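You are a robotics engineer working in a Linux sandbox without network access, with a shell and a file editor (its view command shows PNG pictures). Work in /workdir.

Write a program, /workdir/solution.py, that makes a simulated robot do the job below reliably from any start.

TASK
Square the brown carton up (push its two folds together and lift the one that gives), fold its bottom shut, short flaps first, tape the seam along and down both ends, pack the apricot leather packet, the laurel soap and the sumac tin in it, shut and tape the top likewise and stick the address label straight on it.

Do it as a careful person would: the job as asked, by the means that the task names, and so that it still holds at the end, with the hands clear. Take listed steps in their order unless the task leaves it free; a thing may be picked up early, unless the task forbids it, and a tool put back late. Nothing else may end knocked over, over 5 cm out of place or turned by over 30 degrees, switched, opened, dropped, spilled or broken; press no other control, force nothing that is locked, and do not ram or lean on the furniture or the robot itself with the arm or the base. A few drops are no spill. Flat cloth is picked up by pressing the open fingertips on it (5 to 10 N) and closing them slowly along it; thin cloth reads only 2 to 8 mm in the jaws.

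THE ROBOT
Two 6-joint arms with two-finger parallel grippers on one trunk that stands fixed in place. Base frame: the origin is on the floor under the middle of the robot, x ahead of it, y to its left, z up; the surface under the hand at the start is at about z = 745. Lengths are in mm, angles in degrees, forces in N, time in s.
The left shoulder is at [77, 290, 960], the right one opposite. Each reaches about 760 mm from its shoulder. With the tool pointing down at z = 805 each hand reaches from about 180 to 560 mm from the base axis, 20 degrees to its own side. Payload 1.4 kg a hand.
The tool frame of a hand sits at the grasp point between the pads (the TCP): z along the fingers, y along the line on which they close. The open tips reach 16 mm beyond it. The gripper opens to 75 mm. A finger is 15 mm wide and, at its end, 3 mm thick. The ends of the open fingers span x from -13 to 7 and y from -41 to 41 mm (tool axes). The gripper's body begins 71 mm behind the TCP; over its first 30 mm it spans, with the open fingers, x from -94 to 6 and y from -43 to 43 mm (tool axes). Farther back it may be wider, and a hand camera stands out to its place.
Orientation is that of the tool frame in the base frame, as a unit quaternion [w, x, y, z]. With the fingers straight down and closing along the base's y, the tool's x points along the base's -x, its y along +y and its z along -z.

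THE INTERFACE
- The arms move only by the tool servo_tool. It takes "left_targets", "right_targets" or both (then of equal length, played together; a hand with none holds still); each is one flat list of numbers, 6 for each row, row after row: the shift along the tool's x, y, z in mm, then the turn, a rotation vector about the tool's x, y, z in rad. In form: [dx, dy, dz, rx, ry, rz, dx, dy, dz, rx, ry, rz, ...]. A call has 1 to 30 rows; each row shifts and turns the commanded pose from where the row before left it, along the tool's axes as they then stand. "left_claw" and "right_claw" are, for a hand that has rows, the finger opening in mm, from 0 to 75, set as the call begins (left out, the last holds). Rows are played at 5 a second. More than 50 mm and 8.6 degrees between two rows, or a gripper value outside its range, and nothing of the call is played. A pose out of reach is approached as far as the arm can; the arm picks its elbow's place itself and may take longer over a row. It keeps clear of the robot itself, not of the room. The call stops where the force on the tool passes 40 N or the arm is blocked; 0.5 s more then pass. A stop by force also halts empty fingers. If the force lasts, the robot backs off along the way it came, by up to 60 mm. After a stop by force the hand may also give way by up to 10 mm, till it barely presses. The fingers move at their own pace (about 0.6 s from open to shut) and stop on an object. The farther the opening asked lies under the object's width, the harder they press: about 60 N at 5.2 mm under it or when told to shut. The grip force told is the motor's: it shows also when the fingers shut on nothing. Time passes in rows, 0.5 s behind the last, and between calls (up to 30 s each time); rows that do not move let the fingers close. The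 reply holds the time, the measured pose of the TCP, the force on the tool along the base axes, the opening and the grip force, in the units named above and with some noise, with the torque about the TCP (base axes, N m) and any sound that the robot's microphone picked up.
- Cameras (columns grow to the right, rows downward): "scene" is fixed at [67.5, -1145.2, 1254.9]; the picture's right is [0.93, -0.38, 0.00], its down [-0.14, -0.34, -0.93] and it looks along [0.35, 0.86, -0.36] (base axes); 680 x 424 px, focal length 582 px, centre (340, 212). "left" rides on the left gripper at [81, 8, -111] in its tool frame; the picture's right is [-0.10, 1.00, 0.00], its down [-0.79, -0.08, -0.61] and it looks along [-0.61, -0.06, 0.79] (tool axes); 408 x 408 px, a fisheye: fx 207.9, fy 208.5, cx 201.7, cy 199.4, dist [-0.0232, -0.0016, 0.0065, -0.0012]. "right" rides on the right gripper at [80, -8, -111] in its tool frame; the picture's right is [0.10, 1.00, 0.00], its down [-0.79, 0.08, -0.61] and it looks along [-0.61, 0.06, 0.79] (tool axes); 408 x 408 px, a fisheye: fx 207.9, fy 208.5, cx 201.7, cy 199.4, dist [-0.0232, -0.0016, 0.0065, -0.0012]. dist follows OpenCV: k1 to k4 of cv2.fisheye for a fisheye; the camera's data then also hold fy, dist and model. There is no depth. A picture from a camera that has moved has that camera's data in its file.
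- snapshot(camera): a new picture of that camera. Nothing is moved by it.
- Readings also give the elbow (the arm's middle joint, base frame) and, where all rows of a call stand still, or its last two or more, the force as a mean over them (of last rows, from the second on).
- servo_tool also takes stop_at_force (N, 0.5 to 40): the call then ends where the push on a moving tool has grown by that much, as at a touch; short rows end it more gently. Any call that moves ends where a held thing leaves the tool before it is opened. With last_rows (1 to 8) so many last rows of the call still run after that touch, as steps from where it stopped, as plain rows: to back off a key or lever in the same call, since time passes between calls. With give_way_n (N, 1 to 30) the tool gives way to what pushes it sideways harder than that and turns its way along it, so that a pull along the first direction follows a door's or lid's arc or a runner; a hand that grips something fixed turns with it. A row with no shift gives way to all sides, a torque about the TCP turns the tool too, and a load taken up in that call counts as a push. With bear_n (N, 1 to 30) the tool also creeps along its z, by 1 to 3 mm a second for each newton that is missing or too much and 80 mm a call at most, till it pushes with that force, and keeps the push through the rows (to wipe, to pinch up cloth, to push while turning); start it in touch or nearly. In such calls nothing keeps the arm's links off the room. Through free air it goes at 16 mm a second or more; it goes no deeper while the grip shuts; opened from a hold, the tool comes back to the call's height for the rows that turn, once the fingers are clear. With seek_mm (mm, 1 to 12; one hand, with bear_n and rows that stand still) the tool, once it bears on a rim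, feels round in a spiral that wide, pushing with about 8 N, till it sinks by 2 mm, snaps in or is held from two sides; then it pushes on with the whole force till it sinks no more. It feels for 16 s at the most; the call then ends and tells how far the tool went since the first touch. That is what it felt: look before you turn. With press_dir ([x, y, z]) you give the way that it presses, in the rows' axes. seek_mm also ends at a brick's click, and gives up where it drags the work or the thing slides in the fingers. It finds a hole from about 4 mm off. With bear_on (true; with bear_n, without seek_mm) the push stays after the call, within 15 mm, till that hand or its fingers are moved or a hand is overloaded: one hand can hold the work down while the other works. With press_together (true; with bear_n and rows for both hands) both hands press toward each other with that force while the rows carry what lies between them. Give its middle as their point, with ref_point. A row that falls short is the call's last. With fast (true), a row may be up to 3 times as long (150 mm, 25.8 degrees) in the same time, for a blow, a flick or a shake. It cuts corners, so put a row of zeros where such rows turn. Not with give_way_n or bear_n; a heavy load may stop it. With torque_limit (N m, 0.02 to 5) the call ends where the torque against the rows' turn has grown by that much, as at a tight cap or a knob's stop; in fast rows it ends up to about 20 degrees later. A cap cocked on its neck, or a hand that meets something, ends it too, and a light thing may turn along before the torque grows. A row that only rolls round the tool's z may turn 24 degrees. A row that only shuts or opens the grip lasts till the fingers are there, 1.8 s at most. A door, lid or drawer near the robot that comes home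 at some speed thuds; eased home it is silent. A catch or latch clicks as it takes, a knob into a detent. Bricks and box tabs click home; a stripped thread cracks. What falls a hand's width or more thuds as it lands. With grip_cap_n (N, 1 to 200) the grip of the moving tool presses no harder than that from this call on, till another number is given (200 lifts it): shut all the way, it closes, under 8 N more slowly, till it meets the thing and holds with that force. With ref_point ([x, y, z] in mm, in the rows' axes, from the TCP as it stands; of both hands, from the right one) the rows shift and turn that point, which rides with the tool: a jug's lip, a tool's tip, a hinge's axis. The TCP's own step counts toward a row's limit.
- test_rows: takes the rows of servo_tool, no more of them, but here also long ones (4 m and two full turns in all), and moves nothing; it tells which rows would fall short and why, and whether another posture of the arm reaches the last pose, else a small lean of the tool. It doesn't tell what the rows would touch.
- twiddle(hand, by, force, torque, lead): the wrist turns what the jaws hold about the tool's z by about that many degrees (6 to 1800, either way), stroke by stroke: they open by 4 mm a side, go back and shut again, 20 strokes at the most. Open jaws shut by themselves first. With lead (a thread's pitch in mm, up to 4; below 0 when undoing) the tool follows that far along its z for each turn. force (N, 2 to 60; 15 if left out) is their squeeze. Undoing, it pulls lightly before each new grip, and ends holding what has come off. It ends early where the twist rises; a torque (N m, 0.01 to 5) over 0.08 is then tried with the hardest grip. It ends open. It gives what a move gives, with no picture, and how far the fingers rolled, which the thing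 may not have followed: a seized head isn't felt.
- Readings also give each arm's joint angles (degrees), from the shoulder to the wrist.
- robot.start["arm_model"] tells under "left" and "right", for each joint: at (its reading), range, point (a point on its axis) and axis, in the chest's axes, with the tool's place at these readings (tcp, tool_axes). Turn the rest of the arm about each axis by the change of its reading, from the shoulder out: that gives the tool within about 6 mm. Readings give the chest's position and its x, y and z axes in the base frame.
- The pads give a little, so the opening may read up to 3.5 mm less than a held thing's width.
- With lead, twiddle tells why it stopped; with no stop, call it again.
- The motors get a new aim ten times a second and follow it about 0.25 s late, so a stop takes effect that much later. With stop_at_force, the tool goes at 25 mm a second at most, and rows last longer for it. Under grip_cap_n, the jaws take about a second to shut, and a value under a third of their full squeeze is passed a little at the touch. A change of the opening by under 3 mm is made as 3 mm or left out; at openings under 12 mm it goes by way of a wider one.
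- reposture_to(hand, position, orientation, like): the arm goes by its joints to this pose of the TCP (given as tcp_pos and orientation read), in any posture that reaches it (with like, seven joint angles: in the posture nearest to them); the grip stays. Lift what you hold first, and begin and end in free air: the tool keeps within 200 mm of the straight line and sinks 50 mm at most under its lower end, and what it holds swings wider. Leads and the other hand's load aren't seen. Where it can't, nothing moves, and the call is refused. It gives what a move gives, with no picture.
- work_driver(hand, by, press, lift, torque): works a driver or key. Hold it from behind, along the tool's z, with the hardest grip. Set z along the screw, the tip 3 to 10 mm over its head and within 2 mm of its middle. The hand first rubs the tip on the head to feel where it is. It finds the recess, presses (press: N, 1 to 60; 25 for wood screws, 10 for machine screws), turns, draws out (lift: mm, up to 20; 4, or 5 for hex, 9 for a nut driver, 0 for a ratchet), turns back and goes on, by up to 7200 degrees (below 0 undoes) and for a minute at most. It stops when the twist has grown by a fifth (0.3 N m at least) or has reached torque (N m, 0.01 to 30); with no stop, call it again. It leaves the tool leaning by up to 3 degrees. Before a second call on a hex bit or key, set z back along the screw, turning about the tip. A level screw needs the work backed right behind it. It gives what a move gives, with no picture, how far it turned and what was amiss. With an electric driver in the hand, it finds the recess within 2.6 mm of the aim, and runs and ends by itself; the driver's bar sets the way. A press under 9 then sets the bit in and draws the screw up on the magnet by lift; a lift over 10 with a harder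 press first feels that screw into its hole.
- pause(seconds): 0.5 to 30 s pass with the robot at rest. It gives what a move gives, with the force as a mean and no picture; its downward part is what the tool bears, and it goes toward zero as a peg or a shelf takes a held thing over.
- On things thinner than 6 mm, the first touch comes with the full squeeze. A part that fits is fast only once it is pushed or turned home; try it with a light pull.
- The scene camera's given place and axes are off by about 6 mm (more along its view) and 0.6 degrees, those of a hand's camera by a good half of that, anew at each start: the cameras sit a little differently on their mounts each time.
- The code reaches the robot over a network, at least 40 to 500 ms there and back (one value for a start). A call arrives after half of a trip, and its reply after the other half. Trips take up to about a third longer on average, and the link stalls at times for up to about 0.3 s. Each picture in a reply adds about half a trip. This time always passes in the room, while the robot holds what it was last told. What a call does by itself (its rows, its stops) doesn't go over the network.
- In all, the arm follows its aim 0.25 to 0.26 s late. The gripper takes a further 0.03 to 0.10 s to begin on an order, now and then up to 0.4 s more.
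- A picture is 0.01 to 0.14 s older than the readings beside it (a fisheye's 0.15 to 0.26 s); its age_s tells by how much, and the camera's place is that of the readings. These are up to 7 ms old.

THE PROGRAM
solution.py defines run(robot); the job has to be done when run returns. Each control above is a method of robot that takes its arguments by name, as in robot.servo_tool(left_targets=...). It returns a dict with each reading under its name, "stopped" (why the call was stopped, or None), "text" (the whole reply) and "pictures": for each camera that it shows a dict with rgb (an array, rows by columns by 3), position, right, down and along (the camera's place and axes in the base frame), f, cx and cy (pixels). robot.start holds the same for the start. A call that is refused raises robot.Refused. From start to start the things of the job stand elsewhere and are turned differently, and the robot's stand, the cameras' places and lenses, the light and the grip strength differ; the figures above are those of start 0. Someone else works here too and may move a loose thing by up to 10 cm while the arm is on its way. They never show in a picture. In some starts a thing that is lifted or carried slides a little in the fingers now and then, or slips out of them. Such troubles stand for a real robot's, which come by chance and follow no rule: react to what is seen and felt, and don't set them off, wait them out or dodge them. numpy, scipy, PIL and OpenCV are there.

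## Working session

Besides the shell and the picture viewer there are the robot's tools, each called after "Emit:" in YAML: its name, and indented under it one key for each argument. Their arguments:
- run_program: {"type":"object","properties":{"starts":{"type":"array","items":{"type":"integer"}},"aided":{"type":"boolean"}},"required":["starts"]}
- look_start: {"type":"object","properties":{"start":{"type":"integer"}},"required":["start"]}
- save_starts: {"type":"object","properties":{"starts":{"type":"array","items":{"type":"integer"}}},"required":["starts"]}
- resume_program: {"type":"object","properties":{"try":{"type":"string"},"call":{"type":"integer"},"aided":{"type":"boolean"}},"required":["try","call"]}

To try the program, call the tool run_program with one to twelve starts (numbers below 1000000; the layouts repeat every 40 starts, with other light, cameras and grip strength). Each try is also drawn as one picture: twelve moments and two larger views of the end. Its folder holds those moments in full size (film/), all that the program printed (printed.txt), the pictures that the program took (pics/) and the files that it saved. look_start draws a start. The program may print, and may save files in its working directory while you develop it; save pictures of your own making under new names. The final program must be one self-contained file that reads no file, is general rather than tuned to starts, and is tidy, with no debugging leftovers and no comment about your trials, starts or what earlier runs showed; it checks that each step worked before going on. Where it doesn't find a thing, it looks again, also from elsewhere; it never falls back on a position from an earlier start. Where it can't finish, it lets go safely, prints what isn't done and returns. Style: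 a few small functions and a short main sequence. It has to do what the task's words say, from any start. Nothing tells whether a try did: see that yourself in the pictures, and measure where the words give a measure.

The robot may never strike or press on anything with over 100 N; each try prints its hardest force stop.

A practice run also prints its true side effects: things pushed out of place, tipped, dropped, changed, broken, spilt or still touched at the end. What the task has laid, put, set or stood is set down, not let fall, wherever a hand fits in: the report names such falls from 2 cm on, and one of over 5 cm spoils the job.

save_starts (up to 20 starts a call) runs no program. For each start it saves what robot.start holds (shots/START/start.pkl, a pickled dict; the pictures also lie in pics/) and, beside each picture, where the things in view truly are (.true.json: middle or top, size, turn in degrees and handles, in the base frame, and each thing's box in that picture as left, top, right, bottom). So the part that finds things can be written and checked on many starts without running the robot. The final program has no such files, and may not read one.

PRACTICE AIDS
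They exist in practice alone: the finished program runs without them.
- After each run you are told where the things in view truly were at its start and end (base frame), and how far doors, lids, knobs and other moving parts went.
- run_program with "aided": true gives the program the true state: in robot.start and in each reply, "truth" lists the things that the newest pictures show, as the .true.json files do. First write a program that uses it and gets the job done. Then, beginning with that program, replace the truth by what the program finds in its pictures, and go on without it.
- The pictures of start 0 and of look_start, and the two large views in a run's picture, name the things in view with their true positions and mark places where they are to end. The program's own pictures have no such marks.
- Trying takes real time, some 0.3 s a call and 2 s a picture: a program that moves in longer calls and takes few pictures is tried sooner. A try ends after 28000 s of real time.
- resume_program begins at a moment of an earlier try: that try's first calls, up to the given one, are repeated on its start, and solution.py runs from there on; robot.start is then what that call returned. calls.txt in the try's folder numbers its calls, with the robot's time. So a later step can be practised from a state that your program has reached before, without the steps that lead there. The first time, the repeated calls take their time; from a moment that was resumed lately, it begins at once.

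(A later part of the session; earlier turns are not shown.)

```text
truly, at the start (base frame, mm): apricot leather packet middle [500.0, 423.0, 760.0], turned -72.0 degrees; brown carton inside top [479.0, 140.0, 823.0], turned -89.0 degrees; laurel soap middle [572.0, -366.0, 766.0], turned 92.0 degrees; sumac tin middle [472.0, -364.0, 763.0], turned 88.0 degrees; address label middle [631.0, 465.0, 825.0], turned -72.0 degrees; brown carton left bottom flap middle [438.0, 174.0, 753.0], turned to 0.0 degrees (shut 90.0, open 0.0); brown carton front bottom flap middle [435.0, 139.0, 747.0], turned to 0.0 degrees (shut 90.0, open 0.0); brown carton back bottom flap middle [439.0, -11.0, 756.0], turned to 0.0 degrees (shut 90.0, open 0.0); brown carton left wall middle [528.0, 176.0, 753.0], turned to 2.0 degrees (shut 90.0, open 0.0); red tape gun middle [513.0, -236.0, 779.0], turned 178.0 degrees; brown carton right bottom flap middle [443.0, -46.0, 749.0], turned to -0.0 degrees (shut 90.0, open 0.0); tape gun tray middle [510.0, -280.0, 751.0], turned 88.0 degrees; brown carton back wall middle [532.0, -9.0, 756.0], turned to 178.0 degrees (shut 90.0, open 0.0); brown carton left top flap middle [618.0, 178.0, 753.0], turned to 0.0 degrees (shut 90.0, open 0.0); brown carton back top flap middle [626.0, -7.0, 756.0], turned to 0.0 degrees (shut 90.0, open 0.0)
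truly, at the end (base frame, mm): brown carton middle [409.0, -26.0, 802.0], turned -162.0 degrees; address label middle [366.0, 82.0, 860.0], turned -73.0 degrees; brown carton left top flap middle [453.0, 67.0, 848.0], turned to 98.8 degrees (shut 90.0, open 0.0); brown carton back top flap middle [367.0, 81.0, 858.0], turned to 90.5 degrees (shut 90.0, open 0.0); brown carton front top flap middle [397.0, 10.0, 858.0], turned to 90.5 degrees (shut 90.0, open 0.0); brown carton left wall middle [488.0, 80.0, 802.0], turned to 87.5 degrees (shut 90.0, open 0.0); brown carton back wall middle [355.0, 118.0, 802.0], turned to 92.5 degrees (shut 90.0, open 0.0); brown carton right top flap middle [311.0, 24.0, 848.0], turned to 98.6 degrees (shut 90.0, open 0.0); brown carton right wall middle [276.0, 11.0, 802.0], turned to 87.5 degrees (shut 90.0, open 0.0); label tray middle [590.0, 452.0, 751.0], turned -72.0 degrees; red tape gun middle [514.0, -233.0, 779.0], turned 179.0 degrees; label feeder middle [663.0, 476.0, 787.0], turned -72.0 degrees; carton leaflet middle [820.0, 77.0, 878.0], turned -97.0 degrees; tape gun tray middle [511.0, -279.0, 751.0], turned 88.0 degrees; balcony door left sash middle [639.0, 691.0, 1107.0], slid to 0.0 (shut 0.0, open 600.0)
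truly, parts that move: brown carton left bottom flap turns from 90 (shut) to 0 (open) degrees: 0 at the start, 0 to 155.9 on the way, 89.7 at the end; brown carton front bottom flap turns from 90 (shut) to 0 (open) degrees: 0 at the start, 0 to 90.5 on the way, 90 at the end; brown carton back bottom flap turns from 90 (shut) to 0 (open) degrees: 0 at the start, -59.1 to 90.5 on the way, 90 at the end; brown carton left wall turns from 90 (shut) to 0 (open) degrees: 2 at the start, 2 to 135 on the way, 87.5 at the end; brown carton right bottom flap turns from 90 (shut) to 0 (open) degrees: -0 at the start, -0 to 156.5 on the way, 89.7 at the end; brown carton back wall turns from 90 (shut) to 0 (open) degrees: 178 at the start, 45 to 178 on the way, 92.5 at the end; brown carton left top flap turns from 90 (shut) to 0 (open) degrees: 0 at the start, -2.5 to 164.3 on the way, 98.8 at the end; brown carton back top flap turns from 90 (shut) to 0 (open) degrees: 0 at the start, -8.3 to 90.6 on the way, 90.5 at the end
881 Done.

start 115: the program ran to its end; ended at 2685 s after 1097 calls; force stops 2, the hardest at 40 N; side effects: none; picture: runs/086_start115/film.png
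truly, at the start (base frame, mm): apricot leather packet middle [439.0, 438.0, 760.0], turned -50.0 degrees; brown carton inside top [528.0, 191.0, 823.0], turned -116.0 degrees; laurel soap middle [579.0, -356.0, 766.0], turned 93.0 degrees; sumac tin middle [479.0, -356.0, 763.0], turned 89.0 degrees; address label middle [545.0, 527.0, 825.0], turned -50.0 degrees; brown carton front bottom flap middle [488.0, 211.0, 747.0], turned to 0.0 degrees (shut 90.0, open 0.0); brown carton back bottom flap middle [422.0, 76.0, 756.0], turned to 0.0 degrees (shut 90.0, open 0.0); brown carton left bottom flap middle [507.0, 241.0, 753.0], turned to 0.0 degrees (shut 90.0, open 0.0); brown carton right bottom flap middle [410.0, 43.0, 749.0], turned to -0.0 degrees (shut 90.0, open 0.0); red tape gun middle [518.0, -227.0, 779.0], turned 179.0 degrees; brown carton back wall middle [506.0, 35.0, 756.0], turned to 178.0 degrees (shut 90.0, open 0.0); tape gun tray middle [516.0, -272.0, 751.0], turned 89.0 degrees; brown carton left wall middle [588.0, 201.0, 753.0], turned to 2.0 degrees (shut 90.0, open 0.0); brown carton right wall middle [491.0, 3.0, 749.0], turned to 2.0 degrees (shut 90.0, open 0.0); label tray middle [512.0, 499.0, 751.0], turned -50.0 degrees; brown carton left top flap middle [669.0, 161.0, 753.0], turned to 0.0 degrees (shut 90.0, open 0.0)
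truly, at the end (base frame, mm): brown carton middle [460.0, -37.0, 802.0], turned -166.0 degrees; address label middle [424.0, 75.0, 860.0], turned -74.0 degrees; brown carton back top flap middle [426.0, 73.0, 858.0], turned to 90.5 degrees (shut 90.0, open 0.0); brown carton left top flap middle [511.0, 54.0, 848.0], turned to 98.6 degrees (shut 90.0, open 0.0); brown carton front top flap middle [451.0, 0.0, 858.0], turned to 90.5 degrees (shut 90.0, open 0.0); brown carton right top flap middle [366.0, 20.0, 849.0], turned to 97.5 degrees (shut 90.0, open 0.0); brown carton back wall middle [417.0, 111.0, 802.0], turned to 92.3 degrees (shut 90.0, open 0.0); brown carton left wall middle [547.0, 64.0, 802.0], turned to 87.7 degrees (shut 90.0, open 0.0); brown carton right wall middle [330.0, 10.0, 802.0], turned to 87.7 degrees (shut 90.0, open 0.0); label tray middle [513.0, 499.0, 751.0], turned -50.0 degrees; red tape gun middle [517.0, -230.0, 779.0], turned -175.0 degrees; label feeder middle [571.0, 548.0, 787.0], turned -50.0 degrees; tape gun tray middle [519.0, -274.0, 751.0], turned 90.0 degrees; carton leaflet middle [860.0, 262.0, 878.0], turned -85.0 degrees; pane tray middle [600.0, -203.0, 595.0], turned -90.0 degrees
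truly, parts that move: brown carton front bottom flap turns from 90 (shut) to 0 (open) degrees: 0 at the start, 0 to 90.4 on the way, 90 at the end; brown carton back bottom flap turns from 90 (shut) to 0 (open) degrees: 0 at the start, -58.5 to 90.5 on the way, 90 at the end; brown carton left bottom flap turns from 90 (shut) to 0 (open) degrees: 0 at the start, 0 to 155.1 on the way, 89.7 at the end; brown carton right bottom flap turns from 90 (shut) to 0 (open) degrees: -0 at the start, -0.1 to 159.7 on the way, 89.7 at the end; brown carton back wall turns from 90 (shut) to 0 (open) degrees: 178 at the start, 45 to 178 on the way, 92.3 at the end; brown carton left wall turns from 90 (shut) to 0 (open) degrees: 2 at the start, 2 to 135 on the way, 87.7 at the end; brown carton right wall turns from 90 (shut) to 0 (open) degrees: 2 at the start, 2 to 135 on the way, 87.7 at the end; brown carton left top flap turns from 90 (shut) to 0 (open) degrees: 0 at the start, -3.1 to 162.1 on the way, 98.6 at the end
88 rack_gun: a hand has met something
108 rack_gun: a hand has met something
775 tape: the roller has lost the top
839 tape: the roller has lost the top
1088 Done.

start 91: the program ran to its end; ended at 2272 s after 1063 calls; force stops 0; side effects: none; picture: runs/086_start91/film.png
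truly, at the start (base frame, mm): apricot leather packet middle [542.0, 440.0, 760.0], turned -94.0 degrees; brown carton inside top [406.0, 134.0, 823.0], turned -103.0 degrees; laurel soap middle [522.0, -384.0, 766.0], turned 78.0 degrees; sumac tin middle [425.0, -359.0, 763.0], turned 74.0 degrees; address label middle [680.0, 429.0, 825.0], turned -94.0 degrees; brown carton back bottom flap middle [329.0, -2.0, 756.0], turned to 0.0 degrees (shut 90.0, open 0.0); brown carton back wall middle [420.0, -23.0, 756.0], turned to 178.0 degrees (shut 90.0, open 0.0); red tape gun middle [496.0, -244.0, 779.0], turned 164.0 degrees; brown carton back top flap middle [512.0, -45.0, 756.0], turned to 0.0 degrees (shut 90.0, open 0.0); brown carton front bottom flap middle [363.0, 144.0, 747.0], turned to 0.0 degrees (shut 90.0, open 0.0); brown carton left bottom flap middle [375.0, 177.0, 753.0], turned to 0.0 degrees (shut 90.0, open 0.0); tape gun tray middle [482.0, -287.0, 751.0], turned 74.0 degrees; brown carton left wall middle [462.0, 157.0, 753.0], turned to 2.0 degrees (shut 90.0, open 0.0); brown carton front top flap middle [546.0, 101.0, 747.0], turned to 0.0 degrees (shut 90.0, open 0.0); brown carton left top flap middle [550.0, 136.0, 753.0], turned to 0.0 degrees (shut 90.0, open 0.0)
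truly, at the end (base frame, mm): brown carton middle [439.0, -42.0, 802.0], turned -166.0 degrees; laurel soap middle [414.0, 68.0, 766.0], turned -163.0 degrees; sumac tin middle [471.0, 85.0, 765.0], turned 108.0 degrees; address label middle [680.0, 429.0, 825.0], turned -94.0 degrees; brown carton back top flap middle [404.0, 76.0, 881.0], turned to 53.5 degrees (shut 90.0, open 0.0); brown carton back wall middle [397.0, 106.0, 802.0], turned to 92.2 degrees (shut 90.0, open 0.0); brown carton right top flap middle [346.0, 15.0, 850.0], turned to 95.8 degrees (shut 90.0, open 0.0); brown carton left top flap middle [491.0, 48.0, 847.0], turned to 100.1 degrees (shut 90.0, open 0.0); brown carton front top flap middle [433.0, -17.0, 886.0], turned to 42.6 degrees (shut 90.0, open 0.0); brown carton left wall middle [527.0, 59.0, 802.0], turned to 87.8 degrees (shut 90.0, open 0.0); brown carton back bottom flap middle [406.0, 69.0, 747.0], turned to 90.0 degrees (shut 90.0, open 0.0); brown carton right wall middle [310.0, 5.0, 802.0], turned to 87.8 degrees (shut 90.0, open 0.0); brown carton left bottom flap middle [490.0, 48.0, 750.0], turned to 89.7 degrees (shut 90.0, open 0.0); label tray middle [637.0, 432.0, 751.0], turned -94.0 degrees; red tape gun middle [487.0, -248.0, 779.0], turned 170.0 degrees; label feeder middle [713.0, 426.0, 787.0], turned -94.0 degrees
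truly, parts that move: brown carton back bottom flap turns from 90 (shut) to 0 (open) degrees: 0 at the start, -57.8 to 90.6 on the way, 90 at the end; brown carton back wall turns from 90 (shut) to 0 (open) degrees: 178 at the start, 45 to 178 on the way, 92.2 at the end; brown carton back top flap turns from 90 (shut) to 0 (open) degrees: 0 at the start, -8 to 90.8 on the way, 53.5 at the end; brown carton front bottom flap turns from 90 (shut) to 0 (open) degrees: 0 at the start, 0 to 90.5 on the way, 90 at the end; brown carton left bottom flap turns from 90 (shut) to 0 (open) degrees: 0 at the start, 0 to 154.8 on the way, 89.7 at the end; brown carton left wall turns from 90 (shut) to 0 (open) degrees: 2 at the start, 2 to 135 on the way, 87.8 at the end; brown carton front top flap turns from 90 (shut) to 0 (open) degrees: 0 at the start, -0.8 to 90.6 on the way, 42.6 at the end; brown carton left top flap turns from 90 (shut) to 0 (open) degrees: 0 at the start, -2.8 to 164.4 on the way, 100.1 at the end
466 pack: the left hand cannot reach [534. 439. 865.]
489 pack: the left hand cannot reach [534. 439. 865.]
756 tape: the roller has lost the top
822 tape: the roller has lost the top
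888 tape: the roller has lost the top
952 tape: the roller has lost the top
967 GAVE UP tape
1052 Not done: taping its top; sticking the label on

start 90: the program ran to its end; ended at 2240 s after 919 calls; force stops 0; side effects: parcel back top is still touched; picture: runs/086_start90/film.png
truly, at the start (base frame, mm): apricot leather packet middle [448.0, 409.0, 760.0], turned 125.0 degrees; brown carton inside top [376.0, -12.0, 823.0], turned -93.0 degrees; laurel soap middle [427.0, -319.0, 766.0], turned -90.0 degrees; sumac tin middle [527.0, -324.0, 763.0], turned -94.0 degrees; address label middle [335.0, 330.0, 825.0], turned 125.0 degrees; brown carton back bottom flap middle [325.0, -160.0, 756.0], turned to 0.0 degrees (shut 90.0, open 0.0); label feeder middle [308.0, 312.0, 787.0], turned 125.0 degrees; brown carton back wall middle [419.0, -164.0, 756.0], turned to 178.0 degrees (shut 90.0, open 0.0); brown carton front bottom flap middle [332.0, -10.0, 747.0], turned to 0.0 degrees (shut 90.0, open 0.0); brown carton left bottom flap middle [338.0, 25.0, 753.0], turned to 0.0 degrees (shut 90.0, open 0.0); brown carton left wall middle [428.0, 21.0, 753.0], turned to 2.0 degrees (shut 90.0, open 0.0); brown carton back top flap middle [513.0, -169.0, 756.0], turned to 0.0 degrees (shut 90.0, open 0.0); label tray middle [370.0, 355.0, 751.0], turned 125.0 degrees; brown carton front top flap middle [520.0, -19.0, 747.0], turned to 0.0 degrees (shut 90.0, open 0.0); brown carton left top flap middle [517.0, 16.0, 753.0], turned to 0.0 degrees (shut 90.0, open 0.0); tape gun tray middle [486.0, -406.0, 751.0], turned -94.0 degrees
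truly, at the end (base frame, mm): brown carton middle [465.0, -138.0, 802.0], turned -167.0 degrees; brown carton inside top [447.0, -63.0, 753.0], turned -167.0 degrees; laurel soap middle [447.0, -30.0, 764.0], turned -75.0 degrees; sumac tin middle [501.0, -18.0, 765.0], turned -57.0 degrees; address label middle [335.0, 330.0, 825.0], turned 125.0 degrees; brown carton left top flap middle [517.0, -48.0, 849.0], turned to 98.3 degrees (shut 90.0, open 0.0); brown carton front top flap middle [458.0, -109.0, 882.0], turned to 51.4 degrees (shut 90.0, open 0.0); brown carton back top flap middle [431.0, -19.0, 882.0], turned to 50.6 degrees (shut 90.0, open 0.0); brown carton left wall middle [553.0, -38.0, 802.0], turned to 87.9 degrees (shut 90.0, open 0.0); brown carton right top flap middle [372.0, -80.0, 850.0], turned to 96.4 degrees (shut 90.0, open 0.0); brown carton back wall middle [425.0, 10.0, 802.0], turned to 92.1 degrees (shut 90.0, open 0.0); brown carton left bottom flap middle [517.0, -48.0, 750.0], turned to 89.7 degrees (shut 90.0, open 0.0); brown carton back bottom flap middle [433.0, -27.0, 747.0], turned to 90.0 degrees (shut 90.0, open 0.0); brown carton right wall middle [336.0, -89.0, 802.0], turned to 87.9 degrees (shut 90.0, open 0.0); label feeder middle [308.0, 312.0, 787.0], turned 125.0 degrees; carton leaflet middle [718.0, 0.0, 878.0], turned -83.0 degrees
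truly, parts that move: brown carton back bottom flap turns from 90 (shut) to 0 (open) degrees: 0 at the start, -60.7 to 90.5 on the way, 90 at the end; brown carton back wall turns from 90 (shut) to 0 (open) degrees: 178 at the start, 45 to 178 on the way, 92.1 at the end; brown carton front bottom flap turns from 90 (shut) to 0 (open) degrees: 0 at the start, 0 to 90.4 on the way, 90 at the end; brown carton left bottom flap turns from 90 (shut) to 0 (open) degrees: 0 at the start, 0 to 154.2 on the way, 89.7 at the end; brown carton left wall turns from 90 (shut) to 0 (open) degrees: 2 at the start, 2 to 135 on the way, 87.9 at the end; brown carton back top flap turns from 90 (shut) to 0 (open) degrees: 0 at the start, -8.3 to 90.6 on the way, 50.6 at the end; brown carton front top flap turns from 90 (shut) to 0 (open) degrees: 0 at the start, -0.6 to 90.5 on the way, 51.4 at the end; brown carton left top flap turns from 90 (shut) to 0 (open) degrees: 0 at the start, -2.7 to 162.4 on the way, 98.3 at the end
616 what the right hand held has slipped out
661 tape: the roller has lost the top
698 what the right hand held has slipped out
711 what the right hand held has slipped out
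753 tape: the roller has lost the top
820 tape: the roller has lost the top
885 tape: the roller has lost the top
900 GAVE UP tape
911 Not done: taping its top; sticking the label on

start 40: the program ran to its end; ended at 2567 s after 1093 calls; force stops 0; side effects: none; picture: runs/086_start40/film.png
truly, at the start (base frame, mm): apricot leather packet middle [465.0, 384.0, 760.0], turned -177.0 degrees; brown carton inside top [351.0, -27.0, 823.0], turned -79.0 degrees; laurel soap middle [343.0, -368.0, 766.0], turned -74.0 degrees; sumac tin middle [440.0, -346.0, 763.0], turned -78.0 degrees; address label middle [473.0, 246.0, 825.0], turned -177.0 degrees; brown carton back bottom flap middle [337.0, -183.0, 756.0], turned to 0.0 degrees (shut 90.0, open 0.0); brown carton right bottom flap middle [348.0, -216.0, 749.0], turned to -0.0 degrees (shut 90.0, open 0.0); brown carton back wall middle [429.0, -164.0, 756.0], turned to 178.0 degrees (shut 90.0, open 0.0); brown carton left bottom flap middle [305.0, 0.0, 753.0], turned to 0.0 degrees (shut 90.0, open 0.0); brown carton front bottom flap middle [308.0, -36.0, 747.0], turned to 0.0 degrees (shut 90.0, open 0.0); brown carton left wall middle [393.0, 17.0, 753.0], turned to 2.0 degrees (shut 90.0, open 0.0); label feeder middle [475.0, 213.0, 787.0], turned -177.0 degrees; brown carton right wall middle [436.0, -199.0, 749.0], turned to 2.0 degrees (shut 90.0, open 0.0); brown carton left top flap middle [481.0, 35.0, 753.0], turned to 0.0 degrees (shut 90.0, open 0.0); brown carton back top flap middle [521.0, -146.0, 756.0], turned to 0.0 degrees (shut 90.0, open 0.0); brown carton right top flap middle [524.0, -181.0, 749.0], turned to -0.0 degrees (shut 90.0, open 0.0)
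truly, at the end (base frame, mm): brown carton middle [455.0, -127.0, 802.0], turned -165.0 degrees; address label middle [473.0, 246.0, 825.0], turned -177.0 degrees; brown carton front top flap middle [447.0, -98.0, 881.0], turned to 53.1 degrees (shut 90.0, open 0.0); brown carton left top flap middle [505.0, -36.0, 848.0], turned to 98.8 degrees (shut 90.0, open 0.0); brown carton back top flap middle [418.0, -10.0, 881.0], turned to 53.0 degrees (shut 90.0, open 0.0); brown carton right top flap middle [361.0, -72.0, 851.0], turned to 94.2 degrees (shut 90.0, open 0.0); brown carton left wall middle [541.0, -25.0, 802.0], turned to 87.9 degrees (shut 90.0, open 0.0); brown carton back wall middle [410.0, 20.0, 802.0], turned to 92.1 degrees (shut 90.0, open 0.0); brown carton front bottom flap middle [445.0, -90.0, 747.0], turned to 90.0 degrees (shut 90.0, open 0.0); brown carton right wall middle [324.0, -82.0, 802.0], turned to 87.9 degrees (shut 90.0, open 0.0); label tray middle [471.0, 289.0, 751.0], turned -177.0 degrees; label feeder middle [475.0, 213.0, 787.0], turned -177.0 degrees; balcony door left sash middle [589.0, 541.0, 1107.0], slid to 0.0 (shut 0.0, open 600.0); carton leaflet middle [794.0, -104.0, 878.0], turned -88.0 degrees; tape gun tray middle [422.0, -437.0, 751.0], turned -79.0 degrees; red tape gun middle [427.0, -487.0, 779.0], turned 13.0 degrees
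truly, parts that move: brown carton back bottom flap turns from 90 (shut) to 0 (open) degrees: 0 at the start, -58.9 to 91.2 on the way, 90 at the end; brown carton right bottom flap turns from 90 (shut) to 0 (open) degrees: -0 at the start, -0 to 162.6 on the way, 89.7 at the end; brown carton back wall turns from 90 (shut) to 0 (open) degrees: 178 at the start, 45 to 178 on the way, 92.1 at the end; brown carton left bottom flap turns from 90 (shut) to 0 (open) degrees: 0 at the start, 0 to 152 on the way, 89.7 at the end; brown carton front bottom flap turns from 90 (shut) to 0 (open) degrees: 0 at the start, 0 to 90.7 on the way, 90 at the end; brown carton left wall turns from 90 (shut) to 0 (open) degrees: 2 at the start, 2 to 135 on the way, 87.9 at the end; brown carton right wall turns from 90 (shut) to 0 (open) degrees: 2 at the start, 2 to 135 on the way, 87.9 at the end; brown carton left top flap turns from 90 (shut) to 0 (open) degrees: 0 at the start, -3 to 162.4 on the way, 98.8 at the end
351 tape: the roller has lost the top
417 tape: the roller has lost the top
834 tape: the roller has lost the top
900 tape: the roller has lost the top
965 tape: the roller has lost the top
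1031 tape: the roller has lost the top
1046 GAVE UP tape
1085 Not done: taping its top; sticking the label on

start 52: the program ran to its end; ended at 1932 s after 830 calls; force stops 0; side effects: parcel front top is still touched; picture: runs/086_start52/film.png
truly, at the start (base frame, mm): apricot leather packet middle [453.0, 384.0, 760.0], turned -163.0 degrees; brown carton inside top [454.0, -32.0, 823.0], turned -87.0 degrees; laurel soap middle [398.0, -347.0, 766.0], turned -82.0 degrees; sumac tin middle [498.0, -338.0, 763.0], turned -86.0 degrees; address label middle [492.0, 252.0, 825.0], turned -163.0 degrees; brown carton back bottom flap middle [417.0, -184.0, 756.0], turned to 0.0 degrees (shut 90.0, open 0.0); brown carton right bottom flap middle [423.0, -219.0, 749.0], turned to -0.0 degrees (shut 90.0, open 0.0); brown carton front bottom flap middle [410.0, -34.0, 747.0], turned to 0.0 degrees (shut 90.0, open 0.0); label feeder middle [502.0, 220.0, 787.0], turned -163.0 degrees; brown carton left bottom flap middle [412.0, 1.0, 753.0], turned to 0.0 degrees (shut 90.0, open 0.0); brown carton back wall middle [511.0, -179.0, 756.0], turned to 178.0 degrees (shut 90.0, open 0.0); brown carton right wall middle [513.0, -214.0, 749.0], turned to 2.0 degrees (shut 90.0, open 0.0); brown carton left wall middle [502.0, 6.0, 753.0], turned to 2.0 degrees (shut 90.0, open 0.0); label tray middle [480.0, 293.0, 751.0], turned -163.0 degrees; brown carton back top flap middle [605.0, -174.0, 756.0], turned to 0.0 degrees (shut 90.0, open 0.0); brown carton right top flap middle [602.0, -210.0, 749.0], turned to -0.0 degrees (shut 90.0, open 0.0)
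truly, at the end (base frame, mm): brown carton middle [454.0, -179.0, 802.0], turned -176.0 degrees; address label middle [492.0, 252.0, 825.0], turned -163.0 degrees; brown carton front top flap middle [452.0, -151.0, 884.0], turned to 47.7 degrees (shut 90.0, open 0.0); brown carton back top flap middle [439.0, -56.0, 882.0], turned to 51.9 degrees (shut 90.0, open 0.0); brown carton left top flap middle [519.0, -99.0, 849.0], turned to 98.1 degrees (shut 90.0, open 0.0); brown carton right top flap middle [372.0, -106.0, 851.0], turned to 95.4 degrees (shut 90.0, open 0.0); brown carton back wall middle [437.0, -26.0, 802.0], turned to 92.5 degrees (shut 90.0, open 0.0); brown carton front bottom flap middle [451.0, -141.0, 747.0], turned to 90.0 degrees (shut 90.0, open 0.0); brown carton right wall middle [334.0, -111.0, 802.0], turned to 87.5 degrees (shut 90.0, open 0.0); label tray middle [480.0, 293.0, 751.0], turned -163.0 degrees; label feeder middle [502.0, 220.0, 787.0], turned -163.0 degrees; balcony door left sash middle [589.0, 541.0, 1107.0], slid to 0.0 (shut 0.0, open 600.0); carton leaflet middle [789.0, -148.0, 878.0], turned -91.0 degrees; tape gun tray middle [468.0, -423.0, 751.0], turned -86.0 degrees; red tape gun middle [464.0, -470.0, 779.0], turned 1.0 degrees
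truly, parts that move: brown carton back bottom flap turns from 90 (shut) to 0 (open) degrees: 0 at the start, -61.2 to 90.5 on the way, 90 at the end; brown carton right bottom flap turns from 90 (shut) to 0 (open) degrees: -0 at the start, -0 to 164.8 on the way, 89.7 at the end; brown carton front bottom flap turns from 90 (shut) to 0 (open) degrees: 0 at the start, 0 to 90.4 on the way, 90 at the end; brown carton left bottom flap turns from 90 (shut) to 0 (open) degrees: 0 at the start, 0 to 154 on the way, 89.7 at the end; brown carton back wall turns from 90 (shut) to 0 (open) degrees: 178 at the start, 45 to 178 on the way, 92.5 at the end; brown carton right wall turns from 90 (shut) to 0 (open) degrees: 2 at the start, 2 to 135 on the way, 87.5 at the end; brown carton left wall turns from 90 (shut) to 0 (open) degrees: 2 at the start, 2 to 135 on the way, 87.5 at the end; brown carton back top flap turns from 90 (shut) to 0 (open) degrees: 0 at the start, -7.4 to 90.5 on the way, 51.9 at the end
648 tape: a hand has met something
659 tape: the right hand has no room to work
711 tape: a hand has met something
768 tape: the right hand cannot reach [548. -31. 996.]
784 GAVE UP tape
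822 Not done: taping its top; sticking the label on

start 48: the program ran to its end; ended at 1990 s after 956 calls; force stops 1, the hardest at 45 N; side effects: none; picture: runs/086_start48/film.png
truly, at the start (base frame, mm): apricot leather packet middle [429.0, 305.0, 760.0], turned 84.0 degrees; brown carton inside top [348.0, -10.0, 823.0], turned -77.0 degrees; laurel soap middle [475.0, -489.0, 766.0], turned 117.0 degrees; sumac tin middle [383.0, -529.0, 763.0], turned 113.0 degrees; address label middle [291.0, 319.0, 825.0], turned 84.0 degrees; brown carton back bottom flap middle [340.0, -166.0, 756.0], turned to 0.0 degrees (shut 90.0, open 0.0); brown carton left bottom flap middle [301.0, 15.0, 753.0], turned to 0.0 degrees (shut 90.0, open 0.0); brown carton back wall middle [431.0, -144.0, 756.0], turned to 178.0 degrees (shut 90.0, open 0.0); red tape gun middle [367.0, -395.0, 779.0], turned -157.0 degrees; brown carton front bottom flap middle [305.0, -20.0, 747.0], turned to 0.0 degrees (shut 90.0, open 0.0); brown carton left wall middle [388.0, 36.0, 753.0], turned to 2.0 degrees (shut 90.0, open 0.0); label feeder middle [259.0, 322.0, 787.0], turned 84.0 degrees; brown carton back top flap middle [522.0, -122.0, 756.0], turned to 0.0 degrees (shut 90.0, open 0.0); tape gun tray middle [383.0, -437.0, 751.0], turned 113.0 degrees; brown carton left top flap middle [476.0, 57.0, 753.0], turned to 0.0 degrees (shut 90.0, open 0.0); label tray middle [334.0, 314.0, 751.0], turned 84.0 degrees
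truly, at the end (base frame, mm): brown carton middle [453.0, -136.0, 802.0], turned -165.0 degrees; address label middle [418.0, -27.0, 860.0], turned -77.0 degrees; brown carton back top flap middle [417.0, -26.0, 858.0], turned to 90.5 degrees (shut 90.0, open 0.0); brown carton right top flap middle [358.0, -80.0, 851.0], turned to 95.3 degrees (shut 90.0, open 0.0); brown carton front top flap middle [443.0, -99.0, 858.0], turned to 90.4 degrees (shut 90.0, open 0.0); brown carton back wall middle [407.0, 11.0, 802.0], turned to 92.5 degrees (shut 90.0, open 0.0); brown carton left top flap middle [502.0, -45.0, 850.0], turned to 96.5 degrees (shut 90.0, open 0.0); brown carton right wall middle [322.0, -91.0, 802.0], turned to 87.5 degrees (shut 90.0, open 0.0); brown carton left wall middle [538.0, -34.0, 802.0], turned to 87.5 degrees (shut 90.0, open 0.0); label feeder middle [259.0, 322.0, 787.0], turned 84.0 degrees; label tray middle [334.0, 314.0, 751.0], turned 84.0 degrees; balcony door left sash middle [539.0, 541.0, 1107.0], slid to 0.0 (shut 0.0, open 600.0); carton leaflet middle [746.0, -110.0, 878.0], turned -98.0 degrees; red tape gun middle [365.0, -396.0, 779.0], turned -157.0 degrees; tape gun tray middle [384.0, -437.0, 751.0], turned 113.0 degrees
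truly, parts that move: brown carton back bottom flap turns from 90 (shut) to 0 (open) degrees: 0 at the start, -59.9 to 90.5 on the way, 90 at the end; brown carton left bottom flap turns from 90 (shut) to 0 (open) degrees: 0 at the start, 0 to 155.8 on the way, 89.7 at the end; brown carton back wall turns from 90 (shut) to 0 (open) degrees: 178 at the start, 45 to 178 on the way, 92.5 at the end; brown carton front bottom flap turns from 90 (shut) to 0 (open) degrees: 0 at the start, 0 to 90.4 on the way, 90 at the end; brown carton left wall turns from 90 (shut) to 0 (open) degrees: 2 at the start, 2 to 135 on the way, 87.5 at the end; brown carton back top flap turns from 90 (shut) to 0 (open) degrees: 0 at the start, -7.8 to 90.9 on the way, 90.5 at the end; brown carton left top flap turns from 90 (shut) to 0 (open) degrees: 0 at the start, -2.9 to 158.7 on the way, 96.5 at the end; brown carton front top flap turns from 90 (shut) to 0 (open) degrees: 0 at the start, -0.6 to 90.5 on the way, 90.4 at the end
68 rack_gun: a hand has met something
693 tape: the roller has lost the top
949 Done.

start 15: the program ran to its end; ended at 2196 s after 837 calls; force stops 0; side effects: none; picture: runs/086_start15/film.png
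truly, at the start (base frame, mm): apricot leather packet middle [491.0, 377.0, 760.0], turned 176.0 degrees; brown carton inside top [393.0, -41.0, 823.0], turned -96.0 degrees; laurel soap middle [388.0, -364.0, 766.0], turned -92.0 degrees; sumac tin middle [487.0, -372.0, 763.0], turned -96.0 degrees; address label middle [481.0, 239.0, 825.0], turned 176.0 degrees; brown carton back bottom flap middle [333.0, -185.0, 756.0], turned to 0.0 degrees (shut 90.0, open 0.0); brown carton left bottom flap middle [357.0, -2.0, 753.0], turned to 0.0 degrees (shut 90.0, open 0.0); brown carton back wall middle [426.0, -196.0, 756.0], turned to 178.0 degrees (shut 90.0, open 0.0); label feeder middle [479.0, 206.0, 787.0], turned 176.0 degrees; brown carton front bottom flap middle [350.0, -36.0, 747.0], turned to 0.0 degrees (shut 90.0, open 0.0); brown carton left wall middle [447.0, -12.0, 753.0], turned to 2.0 degrees (shut 90.0, open 0.0); brown carton back top flap middle [519.0, -206.0, 756.0], turned to 0.0 degrees (shut 90.0, open 0.0); label tray middle [484.0, 282.0, 751.0], turned 176.0 degrees; brown carton left top flap middle [536.0, -22.0, 753.0], turned to 0.0 degrees (shut 90.0, open 0.0); brown carton front top flap middle [536.0, -57.0, 747.0], turned to 0.0 degrees (shut 90.0, open 0.0); tape gun tray middle [444.0, -453.0, 751.0], turned -96.0 degrees
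truly, at the end (base frame, mm): brown carton middle [416.0, -116.0, 802.0], turned -177.0 degrees; address label middle [481.0, 239.0, 825.0], turned 176.0 degrees; brown carton back top flap middle [404.0, 6.0, 881.0], turned to 53.5 degrees (shut 90.0, open 0.0); brown carton right top flap middle [335.0, -42.0, 851.0], turned to 94.3 degrees (shut 90.0, open 0.0); brown carton front top flap middle [414.0, -88.0, 883.0], turned to 48.9 degrees (shut 90.0, open 0.0); brown carton left top flap middle [483.0, -37.0, 850.0], turned to 96.9 degrees (shut 90.0, open 0.0); brown carton back wall middle [402.0, 37.0, 802.0], turned to 92.2 degrees (shut 90.0, open 0.0); brown carton right wall middle [297.0, -46.0, 802.0], turned to 87.8 degrees (shut 90.0, open 0.0); brown carton left wall middle [521.0, -34.0, 802.0], turned to 87.8 degrees (shut 90.0, open 0.0); label feeder middle [479.0, 206.0, 787.0], turned 176.0 degrees; label tray middle [484.0, 282.0, 751.0], turned 176.0 degrees; balcony door left sash middle [589.0, 541.0, 1107.0], slid to 0.0 (shut 0.0, open 600.0); carton leaflet middle [785.0, -34.0, 878.0], turned -95.0 degrees
truly, parts that move: brown carton back bottom flap turns from 90 (shut) to 0 (open) degrees: 0 at the start, -60.6 to 90.5 on the way, 90 at the end; brown carton left bottom flap turns from 90 (shut) to 0 (open) degrees: 0 at the start, 0 to 158.8 on the way, 89.7 at the end; brown carton back wall turns from 90 (shut) to 0 (open) degrees: 178 at the start, 45 to 178 on the way, 92.2 at the end; brown carton front bottom flap turns from 90 (shut) to 0 (open) degrees: 0 at the start, 0 to 90.5 on the way, 90 at the end; brown carton left wall turns from 90 (shut) to 0 (open) degrees: 2 at the start, 2 to 135 on the way, 87.8 at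 the end; brown carton back top flap turns from 90 (shut) to 0 (open) degrees: 0 at the start, -7.8 to 90.8 on the way, 53.5 at the end; brown carton left top flap turns from 90 (shut) to 0 (open) degrees: 0 at the start, -2.7 to 159.6 on the way, 96.9 at the end; brown carton front top flap turns from 90 (shut) to 0 (open) degrees: 0 at the start, -0.6 to 90.5 on the way, 48.9 at the end
639 tape: the roller has lost the top
706 tape: the roller has lost the top
717 tape: the right hand has no room to work
802 tape: the roller has lost the top
817 GAVE UP tape
828 Not done: taping its top; sticking the label on

start 20: the program ran to its end; ended at 1962 s after 897 calls; force stops 0; side effects: none; picture: runs/086_start20/film.png
truly, at the start (base frame, mm): apricot leather packet middle [360.0, 362.0, 760.0], turned -135.0 degrees; brown carton inside top [391.0, -32.0, 823.0], turned -94.0 degrees; laurel soap middle [349.0, -347.0, 766.0], turned -85.0 degrees; sumac tin middle [449.0, -343.0, 763.0], turned -89.0 degrees; address label middle [458.0, 265.0, 825.0], turned -135.0 degrees; brown carton back bottom flap middle [337.0, -179.0, 756.0], turned to 0.0 degrees (shut 90.0, open 0.0); brown carton back wall middle [431.0, -185.0, 756.0], turned to 178.0 degrees (shut 90.0, open 0.0); brown carton front bottom flap middle [347.0, -29.0, 747.0], turned to 0.0 degrees (shut 90.0, open 0.0); brown carton left bottom flap middle [353.0, 6.0, 753.0], turned to 0.0 degrees (shut 90.0, open 0.0); brown carton left wall middle [443.0, 0.0, 753.0], turned to 2.0 degrees (shut 90.0, open 0.0); brown carton back top flap middle [524.0, -191.0, 756.0], turned to 0.0 degrees (shut 90.0, open 0.0); label feeder middle [481.0, 241.0, 787.0], turned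 -135.0 degrees; brown carton front top flap middle [534.0, -42.0, 747.0], turned to 0.0 degrees (shut 90.0, open 0.0); brown carton left top flap middle [533.0, -6.0, 753.0], turned to 0.0 degrees (shut 90.0, open 0.0); label tray middle [427.0, 295.0, 751.0], turned -135.0 degrees; tape gun tray middle [416.0, -429.0, 751.0], turned -89.0 degrees
truly, at the end (base frame, mm): brown carton middle [452.0, -144.0, 802.0], turned -160.0 degrees; laurel soap middle [414.0, -37.0, 764.0], turned 17.0 degrees; sumac tin middle [470.0, -21.0, 765.0], turned -42.0 degrees; address label middle [458.0, 265.0, 825.0], turned -135.0 degrees; brown carton back top flap middle [405.0, -30.0, 881.0], turned to 53.0 degrees (shut 90.0, open 0.0); brown carton front top flap middle [442.0, -115.0, 881.0], turned to 53.3 degrees (shut 90.0, open 0.0); brown carton right top flap middle [353.0, -96.0, 851.0], turned to 95.2 degrees (shut 90.0, open 0.0); brown carton left top flap middle [493.0, -49.0, 850.0], turned to 96.0 degrees (shut 90.0, open 0.0); brown carton back wall middle [395.0, -1.0, 802.0], turned to 92.3 degrees (shut 90.0, open 0.0); brown carton right wall middle [318.0, -110.0, 802.0], turned to 87.7 degrees (shut 90.0, open 0.0); brown carton back bottom flap middle [408.0, -37.0, 747.0], turned to 90.0 degrees (shut 90.0, open 0.0); brown carton left wall middle [529.0, -35.0, 802.0], turned to 87.7 degrees (shut 90.0, open 0.0); brown carton right bottom flap middle [353.0, -96.0, 750.0], turned to 89.7 degrees (shut 90.0, open 0.0); brown carton left bottom flap middle [493.0, -49.0, 750.0], turned to 89.7 degrees (shut 90.0, open 0.0); label tray middle [427.0, 295.0, 751.0], turned -135.0 degrees; label feeder middle [481.0, 241.0, 787.0], turned -135.0 degrees
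truly, parts that move: brown carton back bottom flap turns from 90 (shut) to 0 (open) degrees: 0 at the start, -60.5 to 90.5 on the way, 90 at the end; brown carton back wall turns from 90 (shut) to 0 (open) degrees: 178 at the start, 45 to 178 on the way, 92.3 at the end; brown carton front bottom flap turns from 90 (shut) to 0 (open) degrees: 0 at the start, 0 to 90.5 on the way, 90 at the end; brown carton left bottom flap turns from 90 (shut) to 0 (open) degrees: 0 at the start, 0 to 156.7 on the way, 89.7 at the end; brown carton left wall turns from 90 (shut) to 0 (open) degrees: 2 at the start, 2 to 135 on the way, 87.7 at the end; brown carton back top flap turns from 90 (shut) to 0 (open) degrees: 0 at the start, -8.1 to 90.8 on the way, 53 at the end; brown carton front top flap turns from 90 (shut) to 0 (open) degrees: 0 at the start, -0.7 to 90.5 on the way, 53.3 at the end; brown carton left top flap turns from 90 (shut) to 0 (open) degrees: 0 at the start, -3.3 to 158 on the way, 96 at the end
459 the soap is not between the fingers
696 tape: the roller has lost the top
761 tape: the roller has lost the top
812 tape: the right hand cannot reach [536. -37. 999.]
864 tape: the right hand cannot reach [ 540.  -35. 1000.]
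878 GAVE UP tape
890 Not done: taping its top; sticking the label on
```

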